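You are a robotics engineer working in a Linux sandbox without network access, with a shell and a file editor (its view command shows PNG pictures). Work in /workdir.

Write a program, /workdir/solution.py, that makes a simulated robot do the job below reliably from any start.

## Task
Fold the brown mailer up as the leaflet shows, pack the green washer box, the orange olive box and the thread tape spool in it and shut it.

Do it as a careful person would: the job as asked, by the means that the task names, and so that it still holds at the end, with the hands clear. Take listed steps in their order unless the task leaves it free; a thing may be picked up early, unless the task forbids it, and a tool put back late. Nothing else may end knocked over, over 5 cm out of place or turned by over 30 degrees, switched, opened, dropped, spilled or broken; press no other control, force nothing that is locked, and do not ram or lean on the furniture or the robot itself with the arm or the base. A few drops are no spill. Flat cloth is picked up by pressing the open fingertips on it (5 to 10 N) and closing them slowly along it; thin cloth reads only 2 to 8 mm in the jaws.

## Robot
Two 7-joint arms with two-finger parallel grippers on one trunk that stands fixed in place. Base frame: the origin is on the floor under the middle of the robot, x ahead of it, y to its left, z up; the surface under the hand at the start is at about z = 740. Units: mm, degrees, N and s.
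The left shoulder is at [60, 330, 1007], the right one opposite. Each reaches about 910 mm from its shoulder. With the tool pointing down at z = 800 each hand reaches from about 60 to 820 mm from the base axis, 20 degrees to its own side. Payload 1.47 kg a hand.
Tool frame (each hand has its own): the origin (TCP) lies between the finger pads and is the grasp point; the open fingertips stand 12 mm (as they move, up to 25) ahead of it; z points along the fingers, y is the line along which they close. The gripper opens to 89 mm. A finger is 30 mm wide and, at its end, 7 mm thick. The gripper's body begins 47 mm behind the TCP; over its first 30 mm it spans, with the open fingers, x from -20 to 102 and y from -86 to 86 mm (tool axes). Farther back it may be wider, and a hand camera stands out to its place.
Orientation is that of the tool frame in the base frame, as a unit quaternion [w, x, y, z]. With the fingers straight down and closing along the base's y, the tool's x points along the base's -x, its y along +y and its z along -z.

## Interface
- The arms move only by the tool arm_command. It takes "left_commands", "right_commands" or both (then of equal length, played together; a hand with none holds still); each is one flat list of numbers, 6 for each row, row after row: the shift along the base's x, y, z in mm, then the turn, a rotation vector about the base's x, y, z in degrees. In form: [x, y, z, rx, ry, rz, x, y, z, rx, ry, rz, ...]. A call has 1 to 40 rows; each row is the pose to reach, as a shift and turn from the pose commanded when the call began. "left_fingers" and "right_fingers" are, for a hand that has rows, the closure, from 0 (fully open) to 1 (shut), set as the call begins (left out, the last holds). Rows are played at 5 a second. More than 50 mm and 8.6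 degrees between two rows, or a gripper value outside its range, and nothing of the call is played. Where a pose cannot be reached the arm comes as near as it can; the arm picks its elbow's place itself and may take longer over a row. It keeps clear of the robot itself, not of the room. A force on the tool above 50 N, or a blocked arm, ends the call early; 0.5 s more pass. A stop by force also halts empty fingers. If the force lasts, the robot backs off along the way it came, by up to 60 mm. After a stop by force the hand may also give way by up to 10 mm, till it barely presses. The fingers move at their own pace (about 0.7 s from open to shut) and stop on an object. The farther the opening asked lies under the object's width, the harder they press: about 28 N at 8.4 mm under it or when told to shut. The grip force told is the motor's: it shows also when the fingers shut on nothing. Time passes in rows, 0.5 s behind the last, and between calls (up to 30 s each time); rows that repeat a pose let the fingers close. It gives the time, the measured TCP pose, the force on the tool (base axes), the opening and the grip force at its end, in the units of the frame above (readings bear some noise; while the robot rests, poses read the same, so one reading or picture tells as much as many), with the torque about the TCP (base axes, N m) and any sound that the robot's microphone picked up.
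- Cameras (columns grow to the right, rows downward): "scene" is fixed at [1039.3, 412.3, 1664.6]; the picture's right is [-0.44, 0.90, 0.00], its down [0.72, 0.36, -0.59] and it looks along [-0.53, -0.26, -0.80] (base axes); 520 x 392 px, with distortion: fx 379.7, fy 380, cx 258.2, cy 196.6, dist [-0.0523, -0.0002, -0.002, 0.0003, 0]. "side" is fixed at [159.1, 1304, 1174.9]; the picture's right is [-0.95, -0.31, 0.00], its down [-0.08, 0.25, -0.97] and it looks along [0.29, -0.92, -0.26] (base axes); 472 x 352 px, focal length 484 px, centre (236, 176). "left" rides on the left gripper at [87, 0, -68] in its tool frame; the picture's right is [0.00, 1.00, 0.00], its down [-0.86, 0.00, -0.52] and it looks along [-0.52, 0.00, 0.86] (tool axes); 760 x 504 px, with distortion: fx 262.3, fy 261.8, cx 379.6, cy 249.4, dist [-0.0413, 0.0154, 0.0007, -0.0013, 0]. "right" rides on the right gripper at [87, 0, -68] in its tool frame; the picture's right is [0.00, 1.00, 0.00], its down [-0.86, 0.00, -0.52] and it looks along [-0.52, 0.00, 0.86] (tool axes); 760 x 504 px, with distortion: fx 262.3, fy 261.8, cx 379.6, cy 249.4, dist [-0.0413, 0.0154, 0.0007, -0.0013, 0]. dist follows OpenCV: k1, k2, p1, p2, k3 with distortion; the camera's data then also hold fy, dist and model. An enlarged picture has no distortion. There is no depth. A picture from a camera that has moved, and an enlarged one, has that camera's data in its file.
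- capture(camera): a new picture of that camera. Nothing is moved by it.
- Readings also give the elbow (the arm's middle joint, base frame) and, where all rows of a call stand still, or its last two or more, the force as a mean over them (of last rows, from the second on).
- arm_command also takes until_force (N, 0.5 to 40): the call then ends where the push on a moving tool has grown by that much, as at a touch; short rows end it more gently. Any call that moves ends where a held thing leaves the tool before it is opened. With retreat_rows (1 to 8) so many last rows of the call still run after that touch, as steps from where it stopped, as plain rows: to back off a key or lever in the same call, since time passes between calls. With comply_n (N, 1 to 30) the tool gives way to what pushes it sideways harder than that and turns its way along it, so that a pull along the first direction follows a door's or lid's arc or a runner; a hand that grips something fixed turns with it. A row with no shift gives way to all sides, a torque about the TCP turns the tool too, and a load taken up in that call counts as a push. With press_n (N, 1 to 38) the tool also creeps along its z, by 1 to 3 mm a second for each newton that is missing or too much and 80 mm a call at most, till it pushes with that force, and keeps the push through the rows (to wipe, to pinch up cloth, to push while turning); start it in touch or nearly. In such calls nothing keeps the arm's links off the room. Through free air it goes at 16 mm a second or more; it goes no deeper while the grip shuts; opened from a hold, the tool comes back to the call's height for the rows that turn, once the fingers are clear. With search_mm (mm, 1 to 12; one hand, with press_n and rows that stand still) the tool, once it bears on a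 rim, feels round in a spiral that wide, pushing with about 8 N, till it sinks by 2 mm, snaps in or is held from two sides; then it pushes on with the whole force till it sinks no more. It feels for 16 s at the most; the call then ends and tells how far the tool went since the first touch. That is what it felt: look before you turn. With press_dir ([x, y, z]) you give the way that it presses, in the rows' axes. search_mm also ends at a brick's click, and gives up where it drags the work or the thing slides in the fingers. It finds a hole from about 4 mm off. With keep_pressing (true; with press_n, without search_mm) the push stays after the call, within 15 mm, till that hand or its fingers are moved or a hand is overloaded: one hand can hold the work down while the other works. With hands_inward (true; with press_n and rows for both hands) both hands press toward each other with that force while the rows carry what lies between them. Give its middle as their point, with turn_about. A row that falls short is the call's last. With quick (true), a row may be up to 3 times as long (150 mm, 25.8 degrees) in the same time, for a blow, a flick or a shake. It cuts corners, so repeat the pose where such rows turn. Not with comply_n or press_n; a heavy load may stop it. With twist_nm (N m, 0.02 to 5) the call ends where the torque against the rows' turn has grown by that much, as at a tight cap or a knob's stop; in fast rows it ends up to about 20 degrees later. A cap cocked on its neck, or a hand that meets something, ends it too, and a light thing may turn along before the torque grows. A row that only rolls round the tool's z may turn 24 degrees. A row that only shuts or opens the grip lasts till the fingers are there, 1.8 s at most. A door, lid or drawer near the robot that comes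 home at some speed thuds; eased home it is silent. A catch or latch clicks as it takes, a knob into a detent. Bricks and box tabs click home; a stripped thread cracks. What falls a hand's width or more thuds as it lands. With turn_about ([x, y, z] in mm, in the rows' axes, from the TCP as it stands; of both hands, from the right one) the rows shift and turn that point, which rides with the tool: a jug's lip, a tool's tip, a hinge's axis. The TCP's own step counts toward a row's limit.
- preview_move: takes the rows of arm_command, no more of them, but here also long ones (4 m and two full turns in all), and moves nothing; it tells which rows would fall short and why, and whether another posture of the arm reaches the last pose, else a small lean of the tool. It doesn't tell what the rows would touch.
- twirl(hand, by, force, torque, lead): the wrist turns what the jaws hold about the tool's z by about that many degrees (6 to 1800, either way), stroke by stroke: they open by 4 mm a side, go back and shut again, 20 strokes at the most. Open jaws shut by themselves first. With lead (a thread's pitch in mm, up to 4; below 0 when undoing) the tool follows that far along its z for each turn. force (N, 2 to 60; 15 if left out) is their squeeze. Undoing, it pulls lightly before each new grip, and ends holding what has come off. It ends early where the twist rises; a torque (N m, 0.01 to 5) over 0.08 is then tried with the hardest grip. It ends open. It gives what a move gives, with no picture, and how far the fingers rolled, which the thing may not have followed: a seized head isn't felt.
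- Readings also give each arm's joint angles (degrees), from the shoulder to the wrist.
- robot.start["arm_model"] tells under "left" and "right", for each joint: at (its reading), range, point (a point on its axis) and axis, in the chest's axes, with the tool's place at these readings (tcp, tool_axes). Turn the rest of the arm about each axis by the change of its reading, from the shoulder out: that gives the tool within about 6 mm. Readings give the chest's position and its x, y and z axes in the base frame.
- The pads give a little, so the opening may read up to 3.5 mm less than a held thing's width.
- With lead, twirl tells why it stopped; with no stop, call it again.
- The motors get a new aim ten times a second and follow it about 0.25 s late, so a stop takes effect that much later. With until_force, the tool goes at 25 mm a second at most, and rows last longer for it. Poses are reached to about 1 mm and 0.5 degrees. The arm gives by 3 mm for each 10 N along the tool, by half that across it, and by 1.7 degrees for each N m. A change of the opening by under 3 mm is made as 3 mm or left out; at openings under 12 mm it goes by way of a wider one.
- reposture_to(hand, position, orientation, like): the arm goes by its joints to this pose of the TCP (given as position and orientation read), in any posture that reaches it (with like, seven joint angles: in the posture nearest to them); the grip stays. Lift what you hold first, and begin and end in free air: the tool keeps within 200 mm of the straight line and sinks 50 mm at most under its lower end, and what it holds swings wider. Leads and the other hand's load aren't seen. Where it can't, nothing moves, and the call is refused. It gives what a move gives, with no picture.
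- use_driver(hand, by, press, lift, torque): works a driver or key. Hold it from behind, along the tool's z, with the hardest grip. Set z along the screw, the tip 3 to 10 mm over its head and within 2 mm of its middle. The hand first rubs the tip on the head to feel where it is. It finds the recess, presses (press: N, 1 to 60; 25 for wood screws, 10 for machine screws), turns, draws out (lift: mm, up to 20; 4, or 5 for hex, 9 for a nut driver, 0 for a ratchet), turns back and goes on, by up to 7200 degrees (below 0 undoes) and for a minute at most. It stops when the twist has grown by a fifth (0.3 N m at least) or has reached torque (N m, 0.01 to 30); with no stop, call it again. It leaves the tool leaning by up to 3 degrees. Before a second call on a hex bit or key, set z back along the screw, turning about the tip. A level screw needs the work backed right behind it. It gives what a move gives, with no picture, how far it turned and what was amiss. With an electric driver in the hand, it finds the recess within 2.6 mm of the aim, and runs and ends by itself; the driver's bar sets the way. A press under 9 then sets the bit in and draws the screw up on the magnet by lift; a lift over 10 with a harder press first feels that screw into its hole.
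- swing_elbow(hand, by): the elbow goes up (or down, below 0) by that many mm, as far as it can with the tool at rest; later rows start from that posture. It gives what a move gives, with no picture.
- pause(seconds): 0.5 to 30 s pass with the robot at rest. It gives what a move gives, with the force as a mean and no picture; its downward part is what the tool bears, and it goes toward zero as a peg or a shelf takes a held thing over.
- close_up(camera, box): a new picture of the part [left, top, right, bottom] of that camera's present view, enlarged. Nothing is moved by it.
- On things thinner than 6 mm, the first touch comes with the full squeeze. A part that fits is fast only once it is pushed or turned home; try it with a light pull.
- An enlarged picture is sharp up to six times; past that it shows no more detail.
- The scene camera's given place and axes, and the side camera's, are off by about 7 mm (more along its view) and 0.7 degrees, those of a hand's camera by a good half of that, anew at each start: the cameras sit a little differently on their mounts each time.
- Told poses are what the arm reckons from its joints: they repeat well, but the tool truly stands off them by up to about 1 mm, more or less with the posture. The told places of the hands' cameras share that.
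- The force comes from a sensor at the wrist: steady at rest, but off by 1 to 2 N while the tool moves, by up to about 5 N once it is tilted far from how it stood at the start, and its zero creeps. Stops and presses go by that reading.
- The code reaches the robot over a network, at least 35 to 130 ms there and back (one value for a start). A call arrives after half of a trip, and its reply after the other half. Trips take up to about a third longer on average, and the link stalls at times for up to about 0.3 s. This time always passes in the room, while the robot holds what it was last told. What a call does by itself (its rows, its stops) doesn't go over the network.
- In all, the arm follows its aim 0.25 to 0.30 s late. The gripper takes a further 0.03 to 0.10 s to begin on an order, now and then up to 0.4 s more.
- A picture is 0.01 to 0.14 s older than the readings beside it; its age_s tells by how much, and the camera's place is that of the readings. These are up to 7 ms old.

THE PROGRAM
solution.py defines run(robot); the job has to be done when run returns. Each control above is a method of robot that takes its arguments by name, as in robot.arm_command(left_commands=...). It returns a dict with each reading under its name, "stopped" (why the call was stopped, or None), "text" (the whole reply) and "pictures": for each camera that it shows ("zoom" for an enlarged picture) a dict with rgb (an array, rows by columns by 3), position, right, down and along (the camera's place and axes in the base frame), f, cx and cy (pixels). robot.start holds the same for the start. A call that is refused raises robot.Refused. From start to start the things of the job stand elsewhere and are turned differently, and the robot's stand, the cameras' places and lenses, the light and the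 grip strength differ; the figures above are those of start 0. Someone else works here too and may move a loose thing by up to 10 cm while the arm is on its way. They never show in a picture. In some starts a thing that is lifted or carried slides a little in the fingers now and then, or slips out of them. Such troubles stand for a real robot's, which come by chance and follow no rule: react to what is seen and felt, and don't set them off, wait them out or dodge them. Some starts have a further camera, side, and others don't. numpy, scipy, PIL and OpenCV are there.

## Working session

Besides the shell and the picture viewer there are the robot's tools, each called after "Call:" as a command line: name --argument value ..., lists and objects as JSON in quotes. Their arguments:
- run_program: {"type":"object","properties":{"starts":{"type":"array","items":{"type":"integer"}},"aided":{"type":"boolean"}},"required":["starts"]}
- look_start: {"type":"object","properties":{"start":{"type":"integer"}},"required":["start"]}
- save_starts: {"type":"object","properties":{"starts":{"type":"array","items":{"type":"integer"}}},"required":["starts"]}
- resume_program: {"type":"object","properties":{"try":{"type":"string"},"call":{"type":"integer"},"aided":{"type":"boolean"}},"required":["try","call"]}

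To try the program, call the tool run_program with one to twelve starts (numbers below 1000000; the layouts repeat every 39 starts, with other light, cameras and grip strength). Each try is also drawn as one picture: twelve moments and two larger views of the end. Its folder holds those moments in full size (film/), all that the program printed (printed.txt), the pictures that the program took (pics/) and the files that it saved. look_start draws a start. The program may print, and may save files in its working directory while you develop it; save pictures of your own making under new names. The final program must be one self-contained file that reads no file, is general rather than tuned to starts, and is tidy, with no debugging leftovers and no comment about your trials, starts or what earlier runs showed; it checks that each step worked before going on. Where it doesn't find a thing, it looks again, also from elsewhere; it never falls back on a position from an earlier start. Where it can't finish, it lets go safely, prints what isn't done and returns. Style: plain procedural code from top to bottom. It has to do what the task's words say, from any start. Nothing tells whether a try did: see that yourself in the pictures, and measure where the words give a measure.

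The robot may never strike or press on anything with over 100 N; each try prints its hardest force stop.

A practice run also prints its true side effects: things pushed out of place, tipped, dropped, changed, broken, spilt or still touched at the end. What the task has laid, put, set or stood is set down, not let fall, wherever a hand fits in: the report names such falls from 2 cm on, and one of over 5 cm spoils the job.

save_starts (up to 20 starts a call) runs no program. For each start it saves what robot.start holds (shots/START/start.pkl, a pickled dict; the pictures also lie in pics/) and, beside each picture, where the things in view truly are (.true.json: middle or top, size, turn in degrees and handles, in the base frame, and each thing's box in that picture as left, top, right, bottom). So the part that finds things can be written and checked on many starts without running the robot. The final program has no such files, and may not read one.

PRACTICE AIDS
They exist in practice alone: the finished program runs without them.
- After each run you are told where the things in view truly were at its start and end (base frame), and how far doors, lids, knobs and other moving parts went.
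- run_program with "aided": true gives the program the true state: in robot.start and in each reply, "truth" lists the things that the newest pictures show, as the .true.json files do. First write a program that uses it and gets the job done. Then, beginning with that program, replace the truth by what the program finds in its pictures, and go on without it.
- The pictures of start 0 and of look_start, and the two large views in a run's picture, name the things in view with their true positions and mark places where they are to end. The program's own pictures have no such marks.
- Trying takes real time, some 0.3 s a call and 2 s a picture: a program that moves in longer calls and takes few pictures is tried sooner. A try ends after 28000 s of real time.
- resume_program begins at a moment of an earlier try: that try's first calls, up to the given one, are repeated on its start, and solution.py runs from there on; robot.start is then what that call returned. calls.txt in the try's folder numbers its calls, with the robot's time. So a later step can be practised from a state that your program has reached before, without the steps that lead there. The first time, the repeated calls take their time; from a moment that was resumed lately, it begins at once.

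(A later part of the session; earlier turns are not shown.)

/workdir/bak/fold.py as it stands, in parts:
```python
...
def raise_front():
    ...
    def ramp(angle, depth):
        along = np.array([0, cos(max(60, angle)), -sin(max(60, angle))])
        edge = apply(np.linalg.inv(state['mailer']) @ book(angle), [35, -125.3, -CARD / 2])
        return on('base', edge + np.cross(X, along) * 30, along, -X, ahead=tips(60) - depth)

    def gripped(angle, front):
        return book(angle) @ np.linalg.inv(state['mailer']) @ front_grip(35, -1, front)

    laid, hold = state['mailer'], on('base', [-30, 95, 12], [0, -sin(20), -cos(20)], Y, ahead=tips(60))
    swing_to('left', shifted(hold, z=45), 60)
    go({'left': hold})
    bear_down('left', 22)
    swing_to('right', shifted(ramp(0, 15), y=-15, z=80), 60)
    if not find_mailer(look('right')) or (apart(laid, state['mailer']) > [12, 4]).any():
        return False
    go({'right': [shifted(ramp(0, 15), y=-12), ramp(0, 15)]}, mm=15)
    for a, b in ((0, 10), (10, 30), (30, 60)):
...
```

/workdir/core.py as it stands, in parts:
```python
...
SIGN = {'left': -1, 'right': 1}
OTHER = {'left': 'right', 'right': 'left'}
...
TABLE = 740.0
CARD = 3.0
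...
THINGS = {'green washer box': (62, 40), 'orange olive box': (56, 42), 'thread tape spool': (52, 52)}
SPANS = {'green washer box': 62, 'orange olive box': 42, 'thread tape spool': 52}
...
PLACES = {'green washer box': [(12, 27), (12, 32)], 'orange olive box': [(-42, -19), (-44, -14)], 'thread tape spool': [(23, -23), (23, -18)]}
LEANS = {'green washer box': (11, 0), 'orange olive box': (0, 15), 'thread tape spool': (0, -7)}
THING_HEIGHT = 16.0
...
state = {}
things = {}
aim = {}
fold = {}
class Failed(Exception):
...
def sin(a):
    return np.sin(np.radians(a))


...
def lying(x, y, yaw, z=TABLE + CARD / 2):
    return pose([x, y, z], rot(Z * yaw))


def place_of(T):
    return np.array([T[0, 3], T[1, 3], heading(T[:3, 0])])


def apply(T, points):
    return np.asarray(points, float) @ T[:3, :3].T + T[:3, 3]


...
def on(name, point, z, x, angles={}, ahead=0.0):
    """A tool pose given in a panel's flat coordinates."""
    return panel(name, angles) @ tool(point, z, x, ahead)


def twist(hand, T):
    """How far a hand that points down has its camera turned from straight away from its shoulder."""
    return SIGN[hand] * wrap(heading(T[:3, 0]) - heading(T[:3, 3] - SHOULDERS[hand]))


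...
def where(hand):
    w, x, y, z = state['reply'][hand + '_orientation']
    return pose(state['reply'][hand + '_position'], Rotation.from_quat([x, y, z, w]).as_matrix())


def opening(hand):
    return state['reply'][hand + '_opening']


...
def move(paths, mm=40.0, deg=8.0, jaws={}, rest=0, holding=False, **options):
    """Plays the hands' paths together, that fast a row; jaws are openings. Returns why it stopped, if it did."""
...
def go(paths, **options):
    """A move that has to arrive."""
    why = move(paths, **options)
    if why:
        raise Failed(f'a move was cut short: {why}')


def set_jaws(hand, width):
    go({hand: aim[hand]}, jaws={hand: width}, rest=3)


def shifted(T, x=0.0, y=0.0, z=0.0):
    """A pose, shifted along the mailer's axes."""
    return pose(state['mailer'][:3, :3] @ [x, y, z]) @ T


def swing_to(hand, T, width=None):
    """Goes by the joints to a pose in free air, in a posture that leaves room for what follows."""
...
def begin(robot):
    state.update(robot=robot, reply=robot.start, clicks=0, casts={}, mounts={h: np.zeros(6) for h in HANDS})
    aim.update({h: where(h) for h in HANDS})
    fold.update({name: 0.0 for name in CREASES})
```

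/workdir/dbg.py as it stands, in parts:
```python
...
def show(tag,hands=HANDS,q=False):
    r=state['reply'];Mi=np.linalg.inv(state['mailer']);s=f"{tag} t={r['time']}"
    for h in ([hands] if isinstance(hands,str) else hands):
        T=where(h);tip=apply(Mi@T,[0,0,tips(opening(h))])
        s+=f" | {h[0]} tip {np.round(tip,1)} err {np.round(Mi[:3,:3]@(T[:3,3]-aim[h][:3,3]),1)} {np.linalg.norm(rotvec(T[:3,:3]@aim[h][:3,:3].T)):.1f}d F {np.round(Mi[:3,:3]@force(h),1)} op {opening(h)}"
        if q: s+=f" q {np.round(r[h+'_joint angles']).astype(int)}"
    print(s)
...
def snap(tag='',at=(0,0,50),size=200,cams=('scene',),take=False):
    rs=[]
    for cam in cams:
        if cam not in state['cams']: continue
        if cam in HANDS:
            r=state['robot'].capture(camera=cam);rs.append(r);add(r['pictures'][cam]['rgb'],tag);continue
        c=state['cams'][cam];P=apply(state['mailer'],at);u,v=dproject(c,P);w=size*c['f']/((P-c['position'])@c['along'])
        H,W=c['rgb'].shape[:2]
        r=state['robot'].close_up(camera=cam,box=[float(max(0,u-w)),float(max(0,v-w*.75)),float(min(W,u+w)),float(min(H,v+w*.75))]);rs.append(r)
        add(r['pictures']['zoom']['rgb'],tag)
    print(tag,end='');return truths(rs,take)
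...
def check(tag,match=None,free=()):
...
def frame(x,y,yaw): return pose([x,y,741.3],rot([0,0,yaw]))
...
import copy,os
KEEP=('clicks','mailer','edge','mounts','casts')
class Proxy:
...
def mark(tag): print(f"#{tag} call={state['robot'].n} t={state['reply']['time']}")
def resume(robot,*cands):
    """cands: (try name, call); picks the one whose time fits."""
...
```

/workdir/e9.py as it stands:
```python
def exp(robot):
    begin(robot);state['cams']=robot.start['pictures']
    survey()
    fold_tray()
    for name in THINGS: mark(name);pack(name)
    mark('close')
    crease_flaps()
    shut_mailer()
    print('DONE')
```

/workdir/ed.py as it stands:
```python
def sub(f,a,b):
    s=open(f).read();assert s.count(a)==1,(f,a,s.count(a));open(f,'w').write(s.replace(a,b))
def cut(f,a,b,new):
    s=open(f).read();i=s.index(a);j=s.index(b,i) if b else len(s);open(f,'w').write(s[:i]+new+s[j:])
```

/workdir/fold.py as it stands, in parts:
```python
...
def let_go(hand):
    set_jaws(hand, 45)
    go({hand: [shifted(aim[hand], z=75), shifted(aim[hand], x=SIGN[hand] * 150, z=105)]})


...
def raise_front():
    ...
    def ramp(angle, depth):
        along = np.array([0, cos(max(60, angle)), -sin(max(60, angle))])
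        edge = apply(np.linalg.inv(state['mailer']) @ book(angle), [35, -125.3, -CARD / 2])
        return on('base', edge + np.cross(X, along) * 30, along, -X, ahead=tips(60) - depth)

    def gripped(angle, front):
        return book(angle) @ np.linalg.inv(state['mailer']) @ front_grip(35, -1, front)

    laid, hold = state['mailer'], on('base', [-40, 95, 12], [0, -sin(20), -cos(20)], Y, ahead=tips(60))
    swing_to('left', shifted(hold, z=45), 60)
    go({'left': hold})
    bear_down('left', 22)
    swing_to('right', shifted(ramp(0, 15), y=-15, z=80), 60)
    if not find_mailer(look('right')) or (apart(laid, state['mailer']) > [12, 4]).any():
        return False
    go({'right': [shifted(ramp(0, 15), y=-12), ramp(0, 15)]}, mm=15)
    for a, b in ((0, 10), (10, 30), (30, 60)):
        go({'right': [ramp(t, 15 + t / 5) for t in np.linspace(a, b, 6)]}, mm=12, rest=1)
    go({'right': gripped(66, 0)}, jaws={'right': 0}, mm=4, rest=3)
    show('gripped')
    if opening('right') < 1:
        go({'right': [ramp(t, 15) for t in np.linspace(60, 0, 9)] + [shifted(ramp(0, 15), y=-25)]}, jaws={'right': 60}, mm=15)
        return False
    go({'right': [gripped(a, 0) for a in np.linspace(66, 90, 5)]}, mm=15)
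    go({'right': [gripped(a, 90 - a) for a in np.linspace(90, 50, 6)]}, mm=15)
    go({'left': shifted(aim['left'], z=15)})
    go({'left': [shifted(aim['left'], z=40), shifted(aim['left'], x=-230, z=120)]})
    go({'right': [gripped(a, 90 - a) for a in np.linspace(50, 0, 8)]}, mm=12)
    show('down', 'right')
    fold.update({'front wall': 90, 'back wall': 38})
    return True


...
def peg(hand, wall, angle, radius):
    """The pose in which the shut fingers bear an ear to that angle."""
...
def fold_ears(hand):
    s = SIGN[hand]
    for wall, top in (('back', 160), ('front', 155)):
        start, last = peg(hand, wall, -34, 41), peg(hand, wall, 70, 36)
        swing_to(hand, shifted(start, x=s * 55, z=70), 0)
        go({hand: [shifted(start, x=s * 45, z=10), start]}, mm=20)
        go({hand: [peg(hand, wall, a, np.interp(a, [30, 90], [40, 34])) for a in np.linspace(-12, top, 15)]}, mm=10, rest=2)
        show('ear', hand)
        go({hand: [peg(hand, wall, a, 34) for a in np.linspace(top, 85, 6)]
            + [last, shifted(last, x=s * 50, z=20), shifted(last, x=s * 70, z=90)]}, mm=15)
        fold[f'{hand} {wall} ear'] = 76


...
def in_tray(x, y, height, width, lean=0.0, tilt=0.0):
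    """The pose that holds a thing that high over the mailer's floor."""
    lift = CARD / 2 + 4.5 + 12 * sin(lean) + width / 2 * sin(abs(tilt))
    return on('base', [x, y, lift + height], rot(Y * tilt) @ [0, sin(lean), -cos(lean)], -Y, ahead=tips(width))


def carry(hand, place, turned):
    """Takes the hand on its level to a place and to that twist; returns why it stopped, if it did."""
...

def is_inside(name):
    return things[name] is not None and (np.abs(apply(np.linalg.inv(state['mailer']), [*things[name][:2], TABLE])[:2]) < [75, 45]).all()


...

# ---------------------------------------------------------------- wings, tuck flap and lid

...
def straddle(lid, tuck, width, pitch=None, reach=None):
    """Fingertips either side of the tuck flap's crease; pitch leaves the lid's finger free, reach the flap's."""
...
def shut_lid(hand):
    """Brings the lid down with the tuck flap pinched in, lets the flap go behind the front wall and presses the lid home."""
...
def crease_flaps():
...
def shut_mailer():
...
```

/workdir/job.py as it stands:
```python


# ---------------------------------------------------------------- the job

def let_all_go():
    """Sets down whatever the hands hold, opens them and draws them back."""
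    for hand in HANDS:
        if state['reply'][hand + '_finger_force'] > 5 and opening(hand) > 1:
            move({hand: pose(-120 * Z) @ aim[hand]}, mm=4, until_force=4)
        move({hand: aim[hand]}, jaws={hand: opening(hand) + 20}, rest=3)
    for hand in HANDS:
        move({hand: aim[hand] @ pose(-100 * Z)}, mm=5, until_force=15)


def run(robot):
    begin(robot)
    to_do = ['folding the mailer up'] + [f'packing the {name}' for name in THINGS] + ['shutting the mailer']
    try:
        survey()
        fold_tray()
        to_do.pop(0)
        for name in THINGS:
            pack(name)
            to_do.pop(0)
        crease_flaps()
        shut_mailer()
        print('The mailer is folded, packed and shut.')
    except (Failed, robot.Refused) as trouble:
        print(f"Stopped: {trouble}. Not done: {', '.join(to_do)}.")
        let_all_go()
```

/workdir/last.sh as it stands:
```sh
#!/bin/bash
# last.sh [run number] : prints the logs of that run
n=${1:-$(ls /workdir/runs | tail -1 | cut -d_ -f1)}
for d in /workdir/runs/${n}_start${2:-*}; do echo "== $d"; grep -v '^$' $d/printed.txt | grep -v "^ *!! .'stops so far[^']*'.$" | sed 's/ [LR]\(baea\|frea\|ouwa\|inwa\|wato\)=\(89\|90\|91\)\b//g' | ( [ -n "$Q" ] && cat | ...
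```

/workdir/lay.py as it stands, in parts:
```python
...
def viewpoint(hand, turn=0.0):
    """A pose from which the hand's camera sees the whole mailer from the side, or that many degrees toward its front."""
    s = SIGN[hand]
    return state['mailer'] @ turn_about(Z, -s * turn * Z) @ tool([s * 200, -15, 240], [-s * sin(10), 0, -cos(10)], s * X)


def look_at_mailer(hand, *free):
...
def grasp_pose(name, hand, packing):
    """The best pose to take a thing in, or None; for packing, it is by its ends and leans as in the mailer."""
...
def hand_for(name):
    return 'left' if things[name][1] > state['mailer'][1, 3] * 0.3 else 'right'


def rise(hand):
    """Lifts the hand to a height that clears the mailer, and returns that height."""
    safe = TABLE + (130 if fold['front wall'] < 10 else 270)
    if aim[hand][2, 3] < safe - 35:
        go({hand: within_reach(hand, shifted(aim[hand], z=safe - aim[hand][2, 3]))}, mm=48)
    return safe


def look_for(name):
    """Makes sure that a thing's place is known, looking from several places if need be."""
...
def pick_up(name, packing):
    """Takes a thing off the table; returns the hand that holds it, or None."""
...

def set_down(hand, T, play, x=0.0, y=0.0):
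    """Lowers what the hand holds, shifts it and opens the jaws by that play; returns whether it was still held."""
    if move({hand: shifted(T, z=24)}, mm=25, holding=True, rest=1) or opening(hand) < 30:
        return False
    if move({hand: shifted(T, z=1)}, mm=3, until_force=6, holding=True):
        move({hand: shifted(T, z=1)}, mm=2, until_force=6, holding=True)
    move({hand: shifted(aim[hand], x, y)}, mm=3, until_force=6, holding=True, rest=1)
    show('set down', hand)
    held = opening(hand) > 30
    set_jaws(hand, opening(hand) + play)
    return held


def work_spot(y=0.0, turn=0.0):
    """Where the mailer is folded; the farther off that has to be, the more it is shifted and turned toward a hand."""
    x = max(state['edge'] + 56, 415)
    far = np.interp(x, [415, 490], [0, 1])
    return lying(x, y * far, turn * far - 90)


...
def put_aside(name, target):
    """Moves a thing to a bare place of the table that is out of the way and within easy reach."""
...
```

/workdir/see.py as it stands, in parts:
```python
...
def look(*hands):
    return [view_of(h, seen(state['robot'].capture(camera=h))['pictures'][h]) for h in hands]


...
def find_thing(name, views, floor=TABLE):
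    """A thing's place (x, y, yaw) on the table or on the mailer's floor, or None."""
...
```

```bash
cd /workdir && for s in 64 65; do ./last.sh 046 $s | sed -n '/^pushed t/,/^#right/p' | grep -v '^ear t\|^grip\|^@' | cut -c1-210 | head -24; done; grep -h '^changed' runs/046*/printed.txt | cut -c1-13 | tr '\n' ' '; G='^shut t' ./last.sh 046 | cut -d'|' -f3 | grep tip; Q=1 ./last.sh 046 87 | grep '^end' | sed 's/.*op 63.3//' 
```

```text
pushed t=298.9 | r tip [87.7 3. 2.8] err [-4.5 11.1 18.] 2.1d F [1.4 2.6 30.3] op 3.2
pushed ANG bawa=92 frwa=92 Lbaea=68 Lfrea=76 ([419.0, -11.0, 742.0], -89.0, 0)
settled t=301.7 | r tip [90.1 3.2 4.4] err [-0.2 0.1 0.6] 0.4d F [-0.4 -0.9 1.9] op 3.2
pinched ANG bawa=88 frwa=89 li=-16 ([424.0, -11.0, 741.0], -91.0, 0)
#left call=167 t=319.6
lowered t=333.9 | l tip [-197.9 -26.7 49.7] err [-0. 0.3 -0.5] 0.3d F [-0. 0.9 -2.5] op 60.5 | r tip [89.9 3.9 5.1] err [-0.4 0.8 1.3] 0.4d F [0.7 -0.3 4.] op 3.2
down ANG bawa=88 frwa=89 Linwa=12 Louwa=13 Lwato=44 ([422.0, -12.0, 743.0], -90.0, 1)
changed 0.023 t=335.4 | r tip [89.8 3.8 5.1] err [-0.5 0.8 1.3] 0.4d F [0.9 -0.7 4.5] op 3.2
plough ANG bawa=84 frwa=87 Lbaea=87 Lfrea=88 Linwa=2 Louwa=75 Lwato=48 Rbaea=97 Rfrea=98 ([421.0, -21.0, 741.0], -88.0, 0)
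plough ANG bawa=85 frwa=87 Lbaea=94 Linwa=33 Lwato=92 Rbaea=97 Rfrea=98 ([419.0, -20.0, 741.0], -87.0, 0)
squeezed ANG bawa=84 frwa=87 Linwa=78 Lwato=86 Rbaea=94 Rfrea=95 ([418.0, -16.0, 741.0], -87.0, 0)
afresh ANG Lbaea=68 Lfrea=76 Linwa=42 Louwa=48 Lwato=53 Rbaea=74 Rfrea=80 ([418.0, -15.0, 741.0], -88.0, 0)
ears ANG bawa=57 frwa=90 Lbaea=68 Lfrea=86 Linwa=42 Louwa=45 Lwato=52 Rfrea=85 ([415.0, 0.0, 742.0], -90.0, 0)
pushed t=433.6 | r tip [88.4 3. 1.9] err [-3.9 11.3 17.1] 1.8d F [1.7 6.2 26.7] op 3.2
pushed ANG bawa=92 frwa=92 Lbaea=88 Lfrea=88 Linwa=42 Louwa=40 Rbaea=92 Rfrea=92 ([412.0, 1.0, 741.0], -89.0, 0)
settled t=437.0 | r tip [90.3 3. 3.1] err [-0.2 -0.1 0.2] 0.1d F [0.5 -1.7 1.6] op 3.2
pinched ANG bawa=90 frwa=90 li=-19 ([416.0, 1.0, 742.0], -91.0, 0)
#left call=230 t=455.5
lowered t=470.8 | l tip [-198.4 -27.1 50.7] err [-0.6 -0.1 0.4] 0.2d F [1.1 0.8 -1.3] op 60.5 | r tip [89.9 3.6 3.7] err [-0.6 0.6 0.8] 0.1d F [-0.1 -0.9 2.2] op 2.8
down ANG bawa=90 frwa=90 Linwa=42 Louwa=40 Lwato=52 ([415.0, 1.0, 741.0], -90.0, 0)
changed 0.014 t=472.9 | r tip [90. 3.6 3.7] err [-0.5 0.6 0.8] 0.1d F [-0.3 -0.3 2.7] op 2.8
plough ANG bawa=90 Linwa=42 Louwa=88 Lwato=52 ([414.0, 1.0, 742.0], -90.0, 0)
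plough ANG bawa=90 frwa=90 Linwa=54 Louwa=88 Lwato=70 ([413.0, 0.0, 741.0], -90.0, 0)
squeezed ANG bawa=90 frwa=90 Linwa=110 Lwato=70 ([414.0, 1.0, 741.0], -90.0, 0)
pushed t=267.8 | r tip [88.8 3.6 3.] err [-3.5 11.7 18.2] 2.2d F [3.3 4. 30.2] op 3.2
pushed ANG bawa=92 frwa=92 Lbaea=73 Lfrea=82 Rbaea=92 Rfrea=92 ([415.0, 0.0, 742.0], -88.0, 0)
settled t=270.6 | r tip [90.8 4.1 4.5] err [0.3 0.3 0.5] 0.3d F [1. -0.7 1.8] op 3.2
pinched ANG bawa=89 frwa=89 li=-17 ([418.0, 1.0, 741.0], -90.0, 0)
#left call=150 t=289.1
lowered t=303.4 | l tip [-201.9 -27.3 50.6] err [0. 0. 0.] 0.0d F [-0.1 0.2 0.1] op 60.0 | r tip [89.3 4.1 26.4] err [0. 0. 0.] 0.0d F [-0.2 -1. 3.2] op 3.2
down ANG bawa=92 frwa=70 Lfrea=82 Rbaea=62 Rfrea=83 ([462.0, 24.0, 743.0], -107.0, 1)
afresh ANG Lbaea=73 Lfrea=82 Rbaea=61 Rfrea=83 ([462.0, 25.0, 741.0], -108.0, 0)
ears ANG bawa=56 frwa=90 Lbaea=73 Lfrea=82 Rbaea=78 Rfrea=87 ([415.0, 0.0, 742.0], -90.0, 0)
pushed t=383.6 | r tip [88.5 2.5 2.] err [-3.8 10.7 17.2] 1.8d F [1.8 5.7 28.3] op 3.2
pushed ANG bawa=92 frwa=92 Lbaea=73 Lfrea=82 ([413.0, 1.0, 742.0], -89.0, 0)
settled t=387.0 | r tip [90.1 2.4 2.9] err [-0.3 -0.2 -0.1] 0.4d F [-0.7 -0.3 0.4] op 2.9
pinched ANG bawa=90 frwa=89 li=-19 ([416.0, 1.0, 742.0], -91.0, 0)
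#left call=204 t=405.4
lowered t=420.4 | l tip [-198.6 -27.6 49.5] err [-0.8 -0.6 -0.7] 0.2d F [-1.3 -0.2 -1.3] op 60.0 | r tip [89.8 3. 5.4] err [-0.5 0.5 2.4] 0.6d F [0.6 -0.7 5.4] op 3.2
down ANG bawa=88 frwa=88 Linwa=13 Louwa=18 Lwato=33 ([415.0, 0.0, 744.0], -90.0, 1)
changed 0.018 t=422.8 | r tip [89.7 3.1 5.3] err [-0.6 0.6 2.3] 0.5d F [0.3 -0.3 5.1] op 3.2
plough ANG bawa=86 frwa=87 Louwa=86 Lwato=40 Rbaea=92 Rfrea=92 ([414.0, -2.0, 742.0], -89.0, 0)
plough ANG bawa=86 frwa=87 Linwa=19 Lwato=99 Rbaea=92 Rfrea=92 ([414.0, -2.0, 741.0], -89.0, 0)
squeezed ANG bawa=87 frwa=87 Linwa=108 Lwato=72 ([416.0, 1.0, 741.0], -90.0, 0)
 !! ['heard: click, click']
dragged t=444.6 | l tip [-91. -25. 12.8] err [-0.9 1.8 14.8] 0.5d F [-11.3 -9.9 38.6] op 9.7
left ANG bawa=87 frwa=88 Linwa=98 Lwato=83 li=-18 Rbaea=78 Rfrea=87 ([416.0, -1.0, 742.0], -90.0, 0)
#right call=228 t=452.6
changed 0.023 changed 0.019 changed 0.023 changed 0.014 changed 0.048 changed 0.018 changed 0.024 changed 0.021 changed 0.080 changed 0.047 changed 0.050 changed 0.047 changed 0.046  r tip [42.1 -43.4 56.7] err [0.1 0.1 0.] 0.2d F [-0.7 0.4 2.9] op 62.1
 r tip [41.5 -43.9 57.6] err [-0.5 -0.4 0.9] 0.2d F [-0.5 -0.9 1.] op 62.1
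 r tip [41.4 -41.6 64.] err [-0.5 1.8 6.8] 1.1d F [0.9 0.1 12.5] op 64.0
 r tip [42.3 -44.5 56.9] err [0.3 -1. 0.3] 0.2d F [-0.4 0.6 0.3] op 62.0
 r tip [42. -44. 57.8] err [-0.1 -0.4 1.] 0.2d F [-1.1 0.2 1.9] op 62.9
 r tip [42.2 -44.1 57.7] err [0.3 -0.6 1.1] 0.3d F [0.3 -0.5 2.4] op 61.9
 q [26 41 0 91 10 65 24] | r tip [34.8 52.5 150.7] err [0. 0. 0.] 0.0d F [1.4 -2.3 4.3] op 2.8 q [49 12 -13 111 2 56 -58]
```

```bash
cd /workdir && ./last.sh 046 64 | sed -n '/^walls/,/^pushed/p' | cut -c1-150 | head -14; grep -n "" runs/046_start64/calls.txt | sed -n '108,135p' | cut -d: -f2 | tr '\n' ';'; python3 - <<'E'
from ed import *
sub('dbg.py',"Mi=np.linalg.inv(state['mailer']);s=","Mi=np.linalg.inv(state.get('mailer',np.eye(4)));s=")
sub('dbg.py',"KEEP=('clicks',","KEEP=('packed','clicks',")
sub('dbg.py',"P=apply(state['mailer'],at)","P=apply(state.get('mailer',frame(500,0,-90)),at)")
sub('fold.py',"on('base', [-40, 95, 12], [0, -sin(20)","on('base', [-30, 95, 12], [0, -sin(20)")
sub('fold.py',"""    go({'right': [gripped(a, 0) for a in np.linspace(66, 90, 5)]}, mm=15)
    go({'right': [gripped(a, 90 - a) for a in np.linspace(90, 50, 6)]}, mm=15)
""","""    move({'right': [gripped(a, 0) for a in np.linspace(66, 90, 5)]}, mm=15)
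    go({'right': [gripped(a, 90 - a) for a in np.linspace(74, 50, 4)]}, mm=15)
""")
cut('lay.py',"def set_down(hand","def work_spot",'''def set_down(hand, T, play, x=0.0, y=0.0):
    """Lowers what the hand holds till it stands, shifts it and opens the jaws by that play; returns whether it was still held."""
    for step in (5, 2):
        move({hand: shifted(T, z=1)}, mm=step, until_force=6, holding=True, rest=1)
        if opening(hand) < 30:
            return False
    move({hand: shifted(aim[hand], x, y)}, mm=3, until_force=6, holding=True, rest=1)
    show('set down', hand)
    held = opening(hand) > 30
    set_jaws(hand, opening(hand) + play)
    return held


''')
cut('fold.py',"def is_inside(name):","# ---------------------------------------------------------------- wings",'''def corners(x, y, yaw, length, width):
    return np.float32(apply(lying(x, y, yaw), [(a * length / 2, b * width / 2, 0) for a, b in ((1, 1), (1, -1), (-1, -1), (-1, 1))])[:, :2])


def lies_under(*areas):
    """The uppermost packed thing that reaches into these areas of the mailer's floor, or None."""
    hits = [name for name, (x, y, yaw, height) in state['packed'].items() for area in areas
            if cv2.intersectConvexConvex(area, corners(x, y, yaw, *THINGS[name]))[0] > 30]
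    return max(hits, key=lambda name: state['packed'][name][3], default=None)


def put_in(hand, name):
    """Carries a thing low round the mailer's side and sets it down inside; if it slips on the way, it is looked for."""
    s, (down, end), (lean, tilt), span = SIGN[hand], PLACES[name], LEANS[name], SPANS[name]
    yaw, height = 90 * (span < THINGS[name][0]), 0.0
    if stray := lies_under(corners(*down, yaw, *THINGS[name]), corners(*down, 0, span + 22, 30)):
        down = end = np.clip(state['packed'][stray][:2], [-45, -18], [45, 20])
        tilt, height = -down[0] / 4, state['packed'][stray][3] + THING_HEIGHT
    x, y, _ = apply(np.linalg.inv(state['mailer']), aim[hand][:3, 3])
    things[name] = None
    for stop in [(s * 280, y, 0)] * int(s * x < 250 and y > 50) + [(s * 280, -20, 0)]:
        if carry(hand, apply(state['mailer'], stop), twist(hand, in_tray(s * 150, -15, 92, span, lean))):
            return
    look_at_mailer(OTHER[hand], 'lid')
    above = in_tray(*down, 92, span, lean, tilt)
    slipped = move({hand: [in_tray(s * 150, -15, 92, span, lean), above]}, mm=35, holding=True)
    if not slipped and set_down(hand, in_tray(*down, height, span, lean, tilt), 8, *np.subtract(end, down)):
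        state['packed'][name] = (*end, yaw, height)
        go({hand: above}, mm=25)
        return
    go({hand: [shifted(aim[hand], z=max(0, above[2, 3] - aim[hand][2, 3])), in_tray(0, 5, 105, 80, 4)]}, mm=25)
    set_jaws(hand, 80)
    things[name] = find_thing(name, look(hand), TABLE + CARD)
    check(name)


def pack(name):
    for attempt in range(7):
        look_for(name)
        x, y, yaw = place_of(np.linalg.inv(state['mailer']) @ lying(*things[name]))
        if abs(x) < 80 and abs(y) < 50:
            state['packed'][name] = x, y, yaw, THING_HEIGHT * bool(lies_under(corners(x, y, yaw, 20, 20)))
            return
        watcher = OTHER[hand_for(name)]
        rise(watcher)
        swing_to(watcher, viewpoint(watcher), 80)
        if grasp_pose(name, hand_for(name), True) is None:
            put_aside(name, state['mailer'])
        elif hand := pick_up(name, packing=True):
            put_in(hand, name)
        if name in state['packed']:
            snap(name[:6], size=130)
            return
    raise Failed(f'the {name} could not be packed')


''')
sub('core.py',"clicks=0, casts={},","clicks=0, packed={}, casts={},")
E
sed -n '/^def shut_lid/,$p' fold.py
```

```text
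walls ANG frwa=70 ([415.0, 0.0, 741.0], -90.0, 0)
@ mailer t=192.8 match 0.96 [416.6 1.3 -90.2] ERR [1.4 1.2 -0.1] frwa=71/70 bawa=62 li=-1
@ mailer t=199.7 match 0.97 [416.6 1.3 -90.2] ERR [1.3 1.2 -0.1] frwa=71/70 bawa=62/62 li=-1/-1
grip t=203.8 | r tip [42. -58.3 35.] err [-0. 0.5 0.3] 0.0d F [-0.5 -0.5 1.1] op 2.8
@ mailer t=204.6 match 0.89 [418.2 0.8 -90.1] ERR [1.4 0.8 -0.1] bawa=61/61
ear t=216.1 | l tip [-59.5 45. 33.9] err [-0.1 -1.1 0.6] 0.2d F [-0.9 0.9 -1.] op 0.0
ear t=229.1 | l tip [-62.5 -32.7 22.6] err [-0.8 0.6 0.1] 0.2d F [-0.2 1.1 -0.5] op 0.0
@ mailer t=240.2 match 0.95 [421.7 -11.1 -90.1] ERR [2.5 0.3 -0.2] frwa=70/70 bawa=61 li=-2
@ mailer t=245.6 match 0.95 [421.5 -11. -90.] ERR [2.2 0.3 -0.2] frwa=70/70 bawa=61/60 li=-1/-1
grip t=249.5 | l tip [-41.7 -59.4 34.6] err [0.3 -0.2 -0.1] 0.2d F [0.3 0.2 -0.4] op 2.8
@ mailer t=250.3 match 0.89 [423.8 -11.5 -90.4] ERR [2.6 0.3 -0.4] bawa=60/60
ear t=261.6 | r tip [59.4 46.5 33.4] err [0.1 0.5 0.1] 0.2d F [0.1 -0.6 0.8] op 0.0
ear t=274.5 | r tip [62.1 -33.1 22.7] err [0.3 0.2 0.2] 0.1d F [0.5 0.5 0.1] op 0.0
ears ANG bawa=57 frwa=90 Lbaea=68 Lfrea=76 Rbaea=74 Rfrea=81 ([421.0, -12.0, 742.0], -90.0, 0)
108 193.6 s capture;109 198.1 s reposture_to;110 199.7 s arm_command;111 199.8 s capture;112 201.8 s arm_command;113 203.8 s arm_command;114 204.6 s arm_command;115 204.7 s capture;116 206.7 s reposture_to;117 208.7 s arm_command;118 210.7 s arm_command;119 216.1 s arm_command;120 219.9 s arm_command;121 221.9 s reposture_to;122 224.7 s arm_command;123 229.1 s arm_command;124 233.6 s arm_command;125 235.4 s arm_command;126 237.2 s arm_command;127 238.4 s reposture_to;128 240.2 s arm_command;129 240.2 s capture;130 242.8 s reposture_to;131 244.8 s arm_command;132 245.6 s reposture_to;133 245.7 s capture;134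 247.7 s arm_command;135 249.5 s arm_command;def shut_lid(hand):
    """Brings the lid down with the tuck flap pinched in, lets the flap go behind the front wall and presses the lid home."""
    def part(path, **options):
        return move({hand: path}, mm=8, deg=5, rest=1, **options)

    lid, tuck = fold['lid'], fold['tuck flap']
    first = straddle(lid, tuck, 66, max(-20, lid - 48)) if lid < 65 else straddle(lid - 8, 90, 62, 20, 38)
    go({hand: shifted(aim[hand], z=60)})
    swing_to(hand, shifted(first, z=70), 66)
    part([shifted(first, z=35), first] + [straddle(a, tuck + 4, 66, -20) for a in (14, 28) if a > lid])
    if lid < 65:
        part([straddle(max(lid, 30), 68, 40)], jaws={hand: 40})
        path = [(37, 85), (44, 102), (49, 113), (56, 114), (63, 111), (69, 106)]
        stopped = part([straddle(max(lid, a), b, 40) for a, b in path], until_force=18)
        show('tucked')
        snap('tucked', size=150)
        if stopped:
            part([straddle(50, 100, 40)])
            part([straddle(48, 70, 66, 0)], jaws={hand: 66})
            return
        part([straddle(70, 100, 62, 20, 38)], jaws={hand: 62})
    part([straddle(a, 90, 62, 20, 38) for a in (77, 84, 92) if a > lid], until_force=15)
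    show('shut')
    fold.update({'lid': 90, 'tuck flap': 90})


def crease_flaps():
    for hand in HANDS:
        rise(hand)
    hold_wall('right')
    slide_mailer('right', work_spot(0, 7))
    mark('tuck')
    crease_tuck('left')
    crease_wing('left')
    hold_wall('left')
    let_go_wall('right')
    slide_mailer('left', work_spot(-45, -9))
    mark('wing2')
    crease_wing('right')
    let_go_wall('left')
    snap('wings', size=150)


def shut_mailer():
    mark('shut')
    for attempt in range(3):
        hold_rim('left')
        shut_lid('right')
        go({h: shifted(aim[h], y=-5 * (h == 'right'), z=30) for h in HANDS}, mm=10)
        go({'left': shifted(aim['left'], x=-120, z=60), 'right': shifted(aim['right'], z=80)})
        swing_to('right', viewpoint('right'), 80)
        guesses = [np.r_[place_of(state['mailer']), lid] for lid in (90, 45)]
        fold['lid'] = rough_fit(look('right'), guesses, ['lid'])[3]
        show(f"lid {fold['lid']:.0f}", 'right')
        snap('end', size=150)
        if fold['lid'] > 82:
            return
    raise Failed('the lid does not stay shut')
```

```bash
cd /workdir && python3 - <<'E'
from ed import *
sub('fold.py','''    """Brings the lid down with the tuck flap pinched in, lets the flap go behind the front wall and presses the lid home."""''','''    """Brings the lid down with the tuck flap pinched in behind the front wall and presses it; returns whether it went home."""''')
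sub('fold.py',"""jaws={hand: 66})
            return
""","""jaws={hand: 66})
            return False
""")
sub('fold.py',"""    fold.update({'lid': 90, 'tuck flap': 90})

""","""    fold.update({'lid': 90, 'tuck flap': 90})
    return where(hand)[2, 3] - straddle(92, 90, 62, 20, 38)[2, 3] < 4.5

""")
sub('fold.py',"        shut_lid('right')\n","        home = shut_lid('right')\n")
sub('fold.py',"if fold['lid'] > 82:","if home and fold['lid'] > 82:")
E
cat > e10.py <<'E'
def exp(robot):
    name,call=resume(robot,('046_start64',115))
    hand='left';s=-1
    for wall, top in (('back', 172), ('front', 155)):
        start, last = peg(hand, wall, -34, 41), peg(hand, wall, 70, 36)
        swing_to(hand, shifted(start, x=s * 55, z=70), 0);snap('swung',cams=('side',))
        go({hand: [shifted(start, x=s * 45, z=10), start]}, mm=20);show('start');snap('start',cams=('side',))
        P=[peg(hand, wall, a, np.interp(a, [30, 90], [40, 34])) for a in np.linspace(-12, top, 15)]
        for k in range(0,15,5):
            go({hand: P[k:k+5]}, mm=10, rest=2);show('ear');snap('ear',cams=('side',))
        go({hand: [peg(hand, wall, a, 34) for a in np.linspace(top, 85, 6)]
            + [last, shifted(last, x=s * 50, z=20), shifted(last, x=s * 70, z=90)]}, mm=15)
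        snap('out',cams=('side',))
    let_go('right');snap('let go')
E
./mk.sh core.py see.py lay.py fold.py dbg.py e10.py
```

```text
(no output)
```

Call:
resume_program --try "046_start64" --call 115 --aided true

```text
start 64: the program ran to its end; ended at 249 s after 28 calls; force stops 0; side effects: none; picture: runs/047_start64/film.png
truly, at the start (base frame, mm): brown mailer middle [492.0, 127.0, 741.0], turned -71.0 degrees; green washer box middle [467.0, 437.0, 748.0], turned -82.0 degrees; brown mailer inside top [495.0, 129.0, 743.0], turned -71.0 degrees; orange olive box middle [702.0, 371.0, 748.0], turned 143.0 degrees; thread tape spool middle [420.0, -94.0, 748.0], turned 87.0 degrees; brown mailer left inner wall middle [426.0, 320.0, 741.0], turned to 0.0 degrees (shut 90.0, open 0.0); brown mailer right wall top middle [545.0, -30.0, 741.0], turned to 0.0 degrees (shut 90.0, open 0.0); brown mailer right inner wall middle [557.0, -65.0, 741.0], turned to 0.0 degrees (shut 90.0, open 0.0); brown mailer right outer wall middle [533.0, 6.0, 741.0], turned to -0.0 degrees (shut 90.0, open 0.0); brown mailer left wall top middle [438.0, 284.0, 741.0], turned to 0.0 degrees (shut 90.0, open 0.0); brown mailer right front ear middle [443.0, -10.0, 741.0], turned to -0.0 degrees (shut 90.0, open 0.0); brown mailer left back ear middle [540.0, 265.0, 741.0], turned to 0.0 degrees (shut 90.0, open 0.0); brown mailer left outer wall middle [451.0, 249.0, 741.0], turned to -0.0 degrees (shut 90.0, open 0.0); brown mailer right back ear middle [613.0, 47.0, 741.0], turned to 0.0 degrees (shut 90.0, open 0.0); brown mailer left lid wing middle [628.0, 287.0, 741.0], turned to 0.0 degrees (shut 90.0, open 0.0); brown mailer front wall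 middle [406.0, 98.0, 741.0], turned to 0.0 degrees (shut 90.0, open 0.0)
truly, at the end (base frame, mm): brown mailer middle [419.0, -8.0, 741.0], turned -90.0 degrees; green washer box middle [467.0, 437.0, 748.0], turned -82.0 degrees; brown mailer inside top [423.0, -8.0, 743.0], turned -90.0 degrees; orange olive box middle [702.0, 371.0, 748.0], turned 143.0 degrees; thread tape spool middle [488.0, -300.0, 748.0], turned 86.0 degrees; brown mailer left inner wall middle [417.0, 195.0, 742.0], turned to -0.0 degrees (shut 90.0, open 0.0); brown mailer left wall top middle [417.0, 158.0, 742.0], turned to -0.0 degrees (shut 90.0, open 0.0); brown mailer left front ear middle [374.0, 85.0, 781.0], turned to 82.2 degrees (shut 90.0, open 0.0); brown mailer right front ear middle [351.0, -124.0, 773.0], turned to -1.2 degrees (shut 90.0, open 0.0); brown mailer left outer wall middle [418.0, 120.0, 742.0], turned to 0.0 degrees (shut 90.0, open 0.0); brown mailer left back ear middle [473.0, 88.0, 783.0], turned to 75.3 degrees (shut 90.0, open 0.0); brown mailer right wall top middle [420.0, -174.0, 742.0], turned to 0.2 degrees (shut 90.0, open 0.0); brown mailer right inner wall middle [420.0, -211.0, 742.0], turned to 0.1 degrees (shut 90.0, open 0.0); brown mailer right outer wall middle [419.0, -136.0, 742.0], turned to 0.4 degrees (shut 90.0, open 0.0); brown mailer left lid wing middle [546.0, 100.0, 843.0], turned to 0.9 degrees (shut 90.0, open 0.0); brown mailer right back ear middle [495.0, -123.0, 768.0], turned to -1.1 degrees (shut 90.0, open 0.0)
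truly, parts that move: brown mailer left inner wall turns from 90 (shut) to 0 (open) degrees: 0 at the start, 0 to 0 on the way, -0 at the end; brown mailer right wall top turns from 90 (shut) to 0 (open) degrees: 0 at the start, 0 to 0.3 on the way, 0.2 at the end; brown mailer right inner wall turns from 90 (shut) to 0 (open) degrees: 0 at the start, 0 to 0.1 on the way, 0.1 at the end; brown mailer right outer wall turns from 90 (shut) to 0 (open) degrees: -0 at the start, -0 to 0.5 on the way, 0.4 at the end; brown mailer left wall top turns from 90 (shut) to 0 (open) degrees: 0 at the start, 0 to 0 on the way, -0 at the end; brown mailer right front ear turns from 90 (shut) to 0 (open) degrees: -0 at the start, -1.4 to -0 on the way, -1.2 at the end; brown mailer left back ear turns from 90 (shut) to 0 (open) degrees: 0 at the start, -5.5 to 141.6 on the way, 75.3 at the end; brown mailer left outer wall turns from 90 (shut) to 0 (open) degrees: -0 at the start, -0 to 0.7 on the way, 0 at the end
```

```bash
cd /workdir && ./last.sh 047 64 | sed 's/err \[[^]]*\] [0-9.]*d//g'
```

```text
== /workdir/runs/047_start64
resumed 046_start64 115 [418.2 0.8 -90.1]
swung ANG bawa=61 frwa=90 ([417.0, 0.0, 742.0], -90.0, 0)
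start t=210.6 | l tip [-112.8 101.3 21.1]  F [-0.2 0.4 -1.1] op 0.0 | r tip [41.3 -57.4 35.3]  F [0. -0.2 3.3] op 3.2
start ANG bawa=62 frwa=90 ([418.0, 0.0, 742.0], -91.0, 0)
ear t=214.0 | l tip [-125.6 53.3 30.7]  F [0.8 2. -1.3] op 0.0 | r tip [40.9 -58.5 34.4]  F [-0.1 -1.5 -0.1] op 3.2
ear ANG bawa=84 frwa=90 Lbaea=27 ([416.0, -7.0, 743.0], -89.0, 1)
ear t=217.3 | l tip [-84.1 33.1 36.7]  F [-0.1 1.2 -1.1] op 0.0 | r tip [41.1 -58. 34.6]  F [0.5 -0.5 -0.1] op 2.8
ear ANG bawa=79 frwa=89 Lbaea=96 ([417.0, -8.0, 743.0], -90.0, 1)
ear t=219.9 | l tip [-55.1 50.1 31.8]  F [-0.8 0.8 -1.3] op 0.0 | r tip [41.4 -57.8 34.8]  F [1.3 0. 0.3] op 3.2
ear ANG bawa=54 frwa=89 Lbaea=142 ([417.0, -9.0, 743.0], -91.0, 1)
out ANG bawa=54 frwa=89 Lbaea=75 ([417.0, -8.0, 743.0], -90.0, 1)
swung ANG bawa=54 frwa=89 Lbaea=75 ([417.0, -8.0, 743.0], -90.0, 1)
start t=229.8 | l tip [-114.6 -89.8 23.]  F [0.4 0.9 -0.9] op 0.0 | r tip [41.1 -58. 34.7]  F [-0.2 -0.3 0.2] op 2.8
start ANG bawa=54 frwa=89 Lbaea=75 ([417.0, -8.0, 743.0], -90.0, 1)
ear t=233.1 | l tip [-128.3 -44.9 21.7]  F [0.2 -0.5 -0.8] op 0.0 | r tip [41.5 -57.7 34.6]  F [0.2 1. 0.3] op 3.2
ear ANG bawa=54 frwa=89 Lbaea=75 Lfrea=28 ([417.0, -9.0, 743.0], -91.0, 1)
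ear t=236.0 | l tip [-99.9 -22.9 22.4]  F [-0.3 0.2 -0.7] op 0.0 | r tip [41.5 -58.1 34.6]  F [0.8 0.1 0.4] op 3.2
ear ANG bawa=54 frwa=89 Lbaea=75 Lfrea=83 ([417.0, -9.0, 743.0], -90.0, 1)
ear t=239.1 | l tip [-62.1 -33.9 22.9]  F [-0.1 1. -0.8] op 0.0 | r tip [41.2 -58.2 34.7]  F [0.7 -1. 0.5] op 2.8
ear ANG bawa=54 frwa=89 Lbaea=75 Lfrea=150 ([416.0, -8.0, 743.0], -90.0, 1)
out ANG bawa=54 frwa=89 Lbaea=75 Lfrea=82 ([417.0, -8.0, 743.0], -90.0, 1)
let go ANG Lbaea=75 Lfrea=82 ([419.0, -8.0, 741.0], -90.0, 0)
```

```bash
cd /workdir && python3 - <<'E'
from ed import *
sub('fold.py',"(('back', 160), ('front', 155))","(('back', 168), ('front', 155))")
E
cat > e10.py <<'E'
def exp(robot):
    name,call=resume(robot,('046_start65',294))
    for name in THINGS: mark(name);pack(name)
    print(state['packed'])
    snap('packed',cams=('right',))
    crease_flaps()
    shut_mailer()
    print('DONE')
E
./mk.sh core.py see.py lay.py fold.py dbg.py e10.py
```

```text
(no output)
```

Call:
resume_program --try "046_start65" --call 294 --aided true

```text
start 65: the program ran to its end; ended at 821 s after 130 calls; force stops 0; side effects: none; picture: runs/048_start65/film.png
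truly, at the start (base frame, mm): brown mailer middle [441.0, 74.0, 741.0], turned -111.0 degrees; green washer box middle [415.0, 334.0, 748.0], turned 44.0 degrees; brown mailer inside top [445.0, 72.0, 743.0], turned -111.0 degrees; orange olive box middle [616.0, 353.0, 748.0], turned 157.0 degrees; thread tape spool middle [512.0, -305.0, 748.0], turned -139.0 degrees; brown mailer right back ear middle [483.0, -66.0, 741.0], turned to 0.0 degrees (shut 90.0, open 0.0); brown mailer right wall top middle [381.0, -81.0, 741.0], turned to 0.0 degrees (shut 90.0, open 0.0); brown mailer right outer wall middle [395.0, -46.0, 741.0], turned to -0.0 degrees (shut 90.0, open 0.0); brown mailer right inner wall middle [368.0, -116.0, 741.0], turned to 0.0 degrees (shut 90.0, open 0.0); brown mailer right lid wing middle [570.0, -92.0, 741.0], turned to 0.0 degrees (shut 90.0, open 0.0); brown mailer back wall middle [526.0, 41.0, 741.0], turned to -0.0 degrees (shut 90.0, open 0.0); brown mailer right front ear middle [316.0, -1.0, 741.0], turned to -0.0 degrees (shut 90.0, open 0.0); brown mailer lid middle [610.0, 8.0, 741.0], turned to -0.0 degrees (shut 90.0, open 0.0); brown mailer left inner wall middle [515.0, 263.0, 741.0], turned to 0.0 degrees (shut 90.0, open 0.0); brown mailer left front ear middle [400.0, 213.0, 741.0], turned to -0.0 degrees (shut 90.0, open 0.0); brown mailer left wall top middle [502.0, 228.0, 741.0], turned to 0.0 degrees (shut 90.0, open 0.0)
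truly, at the end (base frame, mm): brown mailer middle [414.0, -1.0, 741.0], turned -90.0 degrees; green washer box middle [430.0, 35.0, 751.0], turned -88.0 degrees; brown mailer inside top [418.0, -1.0, 743.0], turned -90.0 degrees; orange olive box middle [434.0, 40.0, 767.0], turned 3.0 degrees; thread tape spool middle [396.0, -23.0, 751.0], turned -51.0 degrees; brown mailer left wall top middle [415.0, 89.0, 811.0], turned to 88.9 degrees (shut 90.0, open 0.0); brown mailer left outer wall middle [415.0, 92.0, 776.0], turned to 89.6 degrees (shut 90.0, open 0.0); brown mailer left lid wing middle [416.0, 81.0, 784.0], turned to 90.0 degrees (shut 90.0, open 0.0); brown mailer left front ear middle [383.0, 89.0, 775.0], turned to 89.5 degrees (shut 90.0, open 0.0); brown mailer left inner wall middle [415.0, 85.0, 777.0], turned to 90.5 degrees (shut 90.0, open 0.0); brown mailer right wall top middle [414.0, -92.0, 811.0], turned to 88.7 degrees (shut 90.0, open 0.0); brown mailer left back ear middle [445.0, 89.0, 774.0], turned to 89.5 degrees (shut 90.0, open 0.0); brown mailer right lid wing middle [415.0, -83.0, 784.0], turned to 92.0 degrees (shut 90.0, open 0.0); brown mailer right outer wall middle [414.0, -95.0, 776.0], turned to 89.6 degrees (shut 90.0, open 0.0); brown mailer right front ear middle [383.0, -92.0, 775.0], turned to 89.5 degrees (shut 90.0, open 0.0); brown mailer right inner wall middle [414.0, -88.0, 777.0], turned to 90.7 degrees (shut 90.0, open 0.0)
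truly, parts that move: brown mailer right back ear turns from 90 (shut) to 0 (open) degrees: 0 at the start, -1.2 to 143.1 on the way, 89.5 at the end; brown mailer right wall top turns from 90 (shut) to 0 (open) degrees: 0 at the start, 0 to 99.5 on the way, 88.7 at the end; brown mailer right outer wall turns from 90 (shut) to 0 (open) degrees: -0 at the start, -0 to 90.4 on the way, 89.6 at the end; brown mailer right inner wall turns from 90 (shut) to 0 (open) degrees: 0 at the start, 0 to 108.7 on the way, 90.7 at the end; brown mailer right lid wing turns from 90 (shut) to 0 (open) degrees: 0 at the start, -0.3 to 168.5 on the way, 92 at the end; brown mailer back wall turns from 90 (shut) to 0 (open) degrees: -0 at the start, -0 to 116.7 on the way, 91.1 at the end; brown mailer right front ear turns from 90 (shut) to 0 (open) degrees: -0 at the start, -1.7 to 158.3 on the way, 89.5 at the end; brown mailer lid turns from 90 (shut) to 0 (open) degrees: -0 at the start, -19 to 90.3 on the way, 90.3 at the end
```

```bash
cd /workdir && ./last.sh 048 65 | sed 's/err \[[^]]*\] [0-9.]*d//g' | grep -v '^sweep\|^@ mailer'
```

```text
== /workdir/runs/048_start65
resumed 046_start65 294 [416.5 0.5 -90.]
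#green washer box call=294 t=571.4
#orange olive box call=294 t=571.4
@ orange olive box t=578.2 | o [613 353 158] s0.71 ERR [-3. 0.] 1
grasped t=583.6 | l tip [-352.7 196.1 3.2]  F [-0.2 0.3 0.3] op 42.0
set down t=599.0 | l tip [-37.4 16.6 27.3]  F [-0.5 -0. 2.8] op 42.0
orange ANG bawa=89 frwa=89 li=-18 ([417.0, 0.0, 741.0], -90.0, 0)
#thread tape spool call=312 t=601.8
@ thread tape spool t=616.7 | t [512 -305 12] s0.72 ERR [0. 0.] -0
grasped t=622.5 | r tip [305.8 95.5 3.3]  F [-0.1 0.1 0.4] op 51.7
set down t=637.5 | r tip [23.1 -17.6 13.9]  F [0.1 0.2 0.2] op 51.7
thread ANG bawa=89 frwa=89 li=-18 ([418.0, 1.0, 741.0], -90.0, 0)
{'green washer box': (np.float64(-37.48529657168547), np.float64(16.494837767771855), np.float64(-177.9587536852486), 0.0), 'orange olive box': (np.float64(-37.48529657168547), np.float64(16.494837767771855), 90, 16.0), 'thread ta
packed ANG bawa=89 frwa=89 li=-18 ([418.0, 1.0, 741.0], -90.0, 0)
grip t=652.1 | r tip [89.8 -15. 27.8]  F [-0.3 0.9 -0.2] op 9.7
#tuck call=340 t=653.2
grip t=660.7 | l tip [-36.4 102.5 196.9]  F [-0.2 -0.2 0.1] op 2.9
hem t=694.5 | l tip [-41.1 47.3 123.3]  F [1.5 1. -0.1] op 12.3
sticks 0.000 t=706.7 | l tip [-82.4 -9.5 264.6]  F [-0.4 0.2 0.1] op 79.6
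grip t=716.6 | l tip [-90.5 -15.3 27.9]  F [-0.4 0.5 1.2] op 9.7
#wing2 call=374 t=721.4
hem t=745.9 | r tip [41.8 47.9 124.2]  F [-4.2 2.2 -2.6] op 12.7
sticks 0.000 t=758.4 | r tip [82. -10. 264.3]  F [-0.3 0. -0.2] op 80.0
wings ANG frwa=90 Lliwi=90 li=-4 Rliwi=92 tufl=56 ([414.0, -1.0, 741.0], -90.0, 0)
#shut call=396 t=764.2
nulled t=789.4 | l tip [-101.1 -7.6 66.1]  F [-0.9 -2.5 26.3] op 52.1
rim t=790.5 | l tip [-101.1 -7.6 66.1]  F [-0.8 -2.5 26.3] op 52.1
tucked t=807.6 | l tip [-101.2 -7.1 65.8]  F [-1.1 -1.8 25.3] op 52.4 | r tip [41.8 -32.5 88.5]  F [-1. 1.1 1.9] op 40.9
tucked ANG frwa=90 Lliwi=90 li=66 Rliwi=92 tufl=105 ([415.0, -1.0, 741.0], -90.0, 0)
shut t=812.2 | l tip [-101.2 -7. 65.8]  F [-1. -1.9 25.2] op 52.4 | r tip [41.7 -44.2 57.2]  F [-0.6 1. 2.] op 62.9
 !! ['stopped in row 4 (left hand): the held thing left the tool; the commanded pose is now the measured one']
lid 90 t=821.0 | r tip [197.8 -14.9 224.7]  F [-0.7 -0.4 -0.6] op 80.4
end ANG Lliwi=90 Rliwi=92 ([414.0, -1.0, 741.0], -90.0, 0)
DONE
```

```bash
cd /workdir && cp core.py see.py lay.py fold.py job.py dbg.py bak/ && ./mk.sh core.py see.py lay.py fold.py dbg.py e9.py && export OMP_NUM_THREADS=1 && timeout 500 python3 fake.py 9 -q 2>&1 | grep -v '^@\|big swing\|^#' | tail -12 | cut -c1-200
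```

```text
==== start 9
DONE
time 636 calls 284 pictures 40
```

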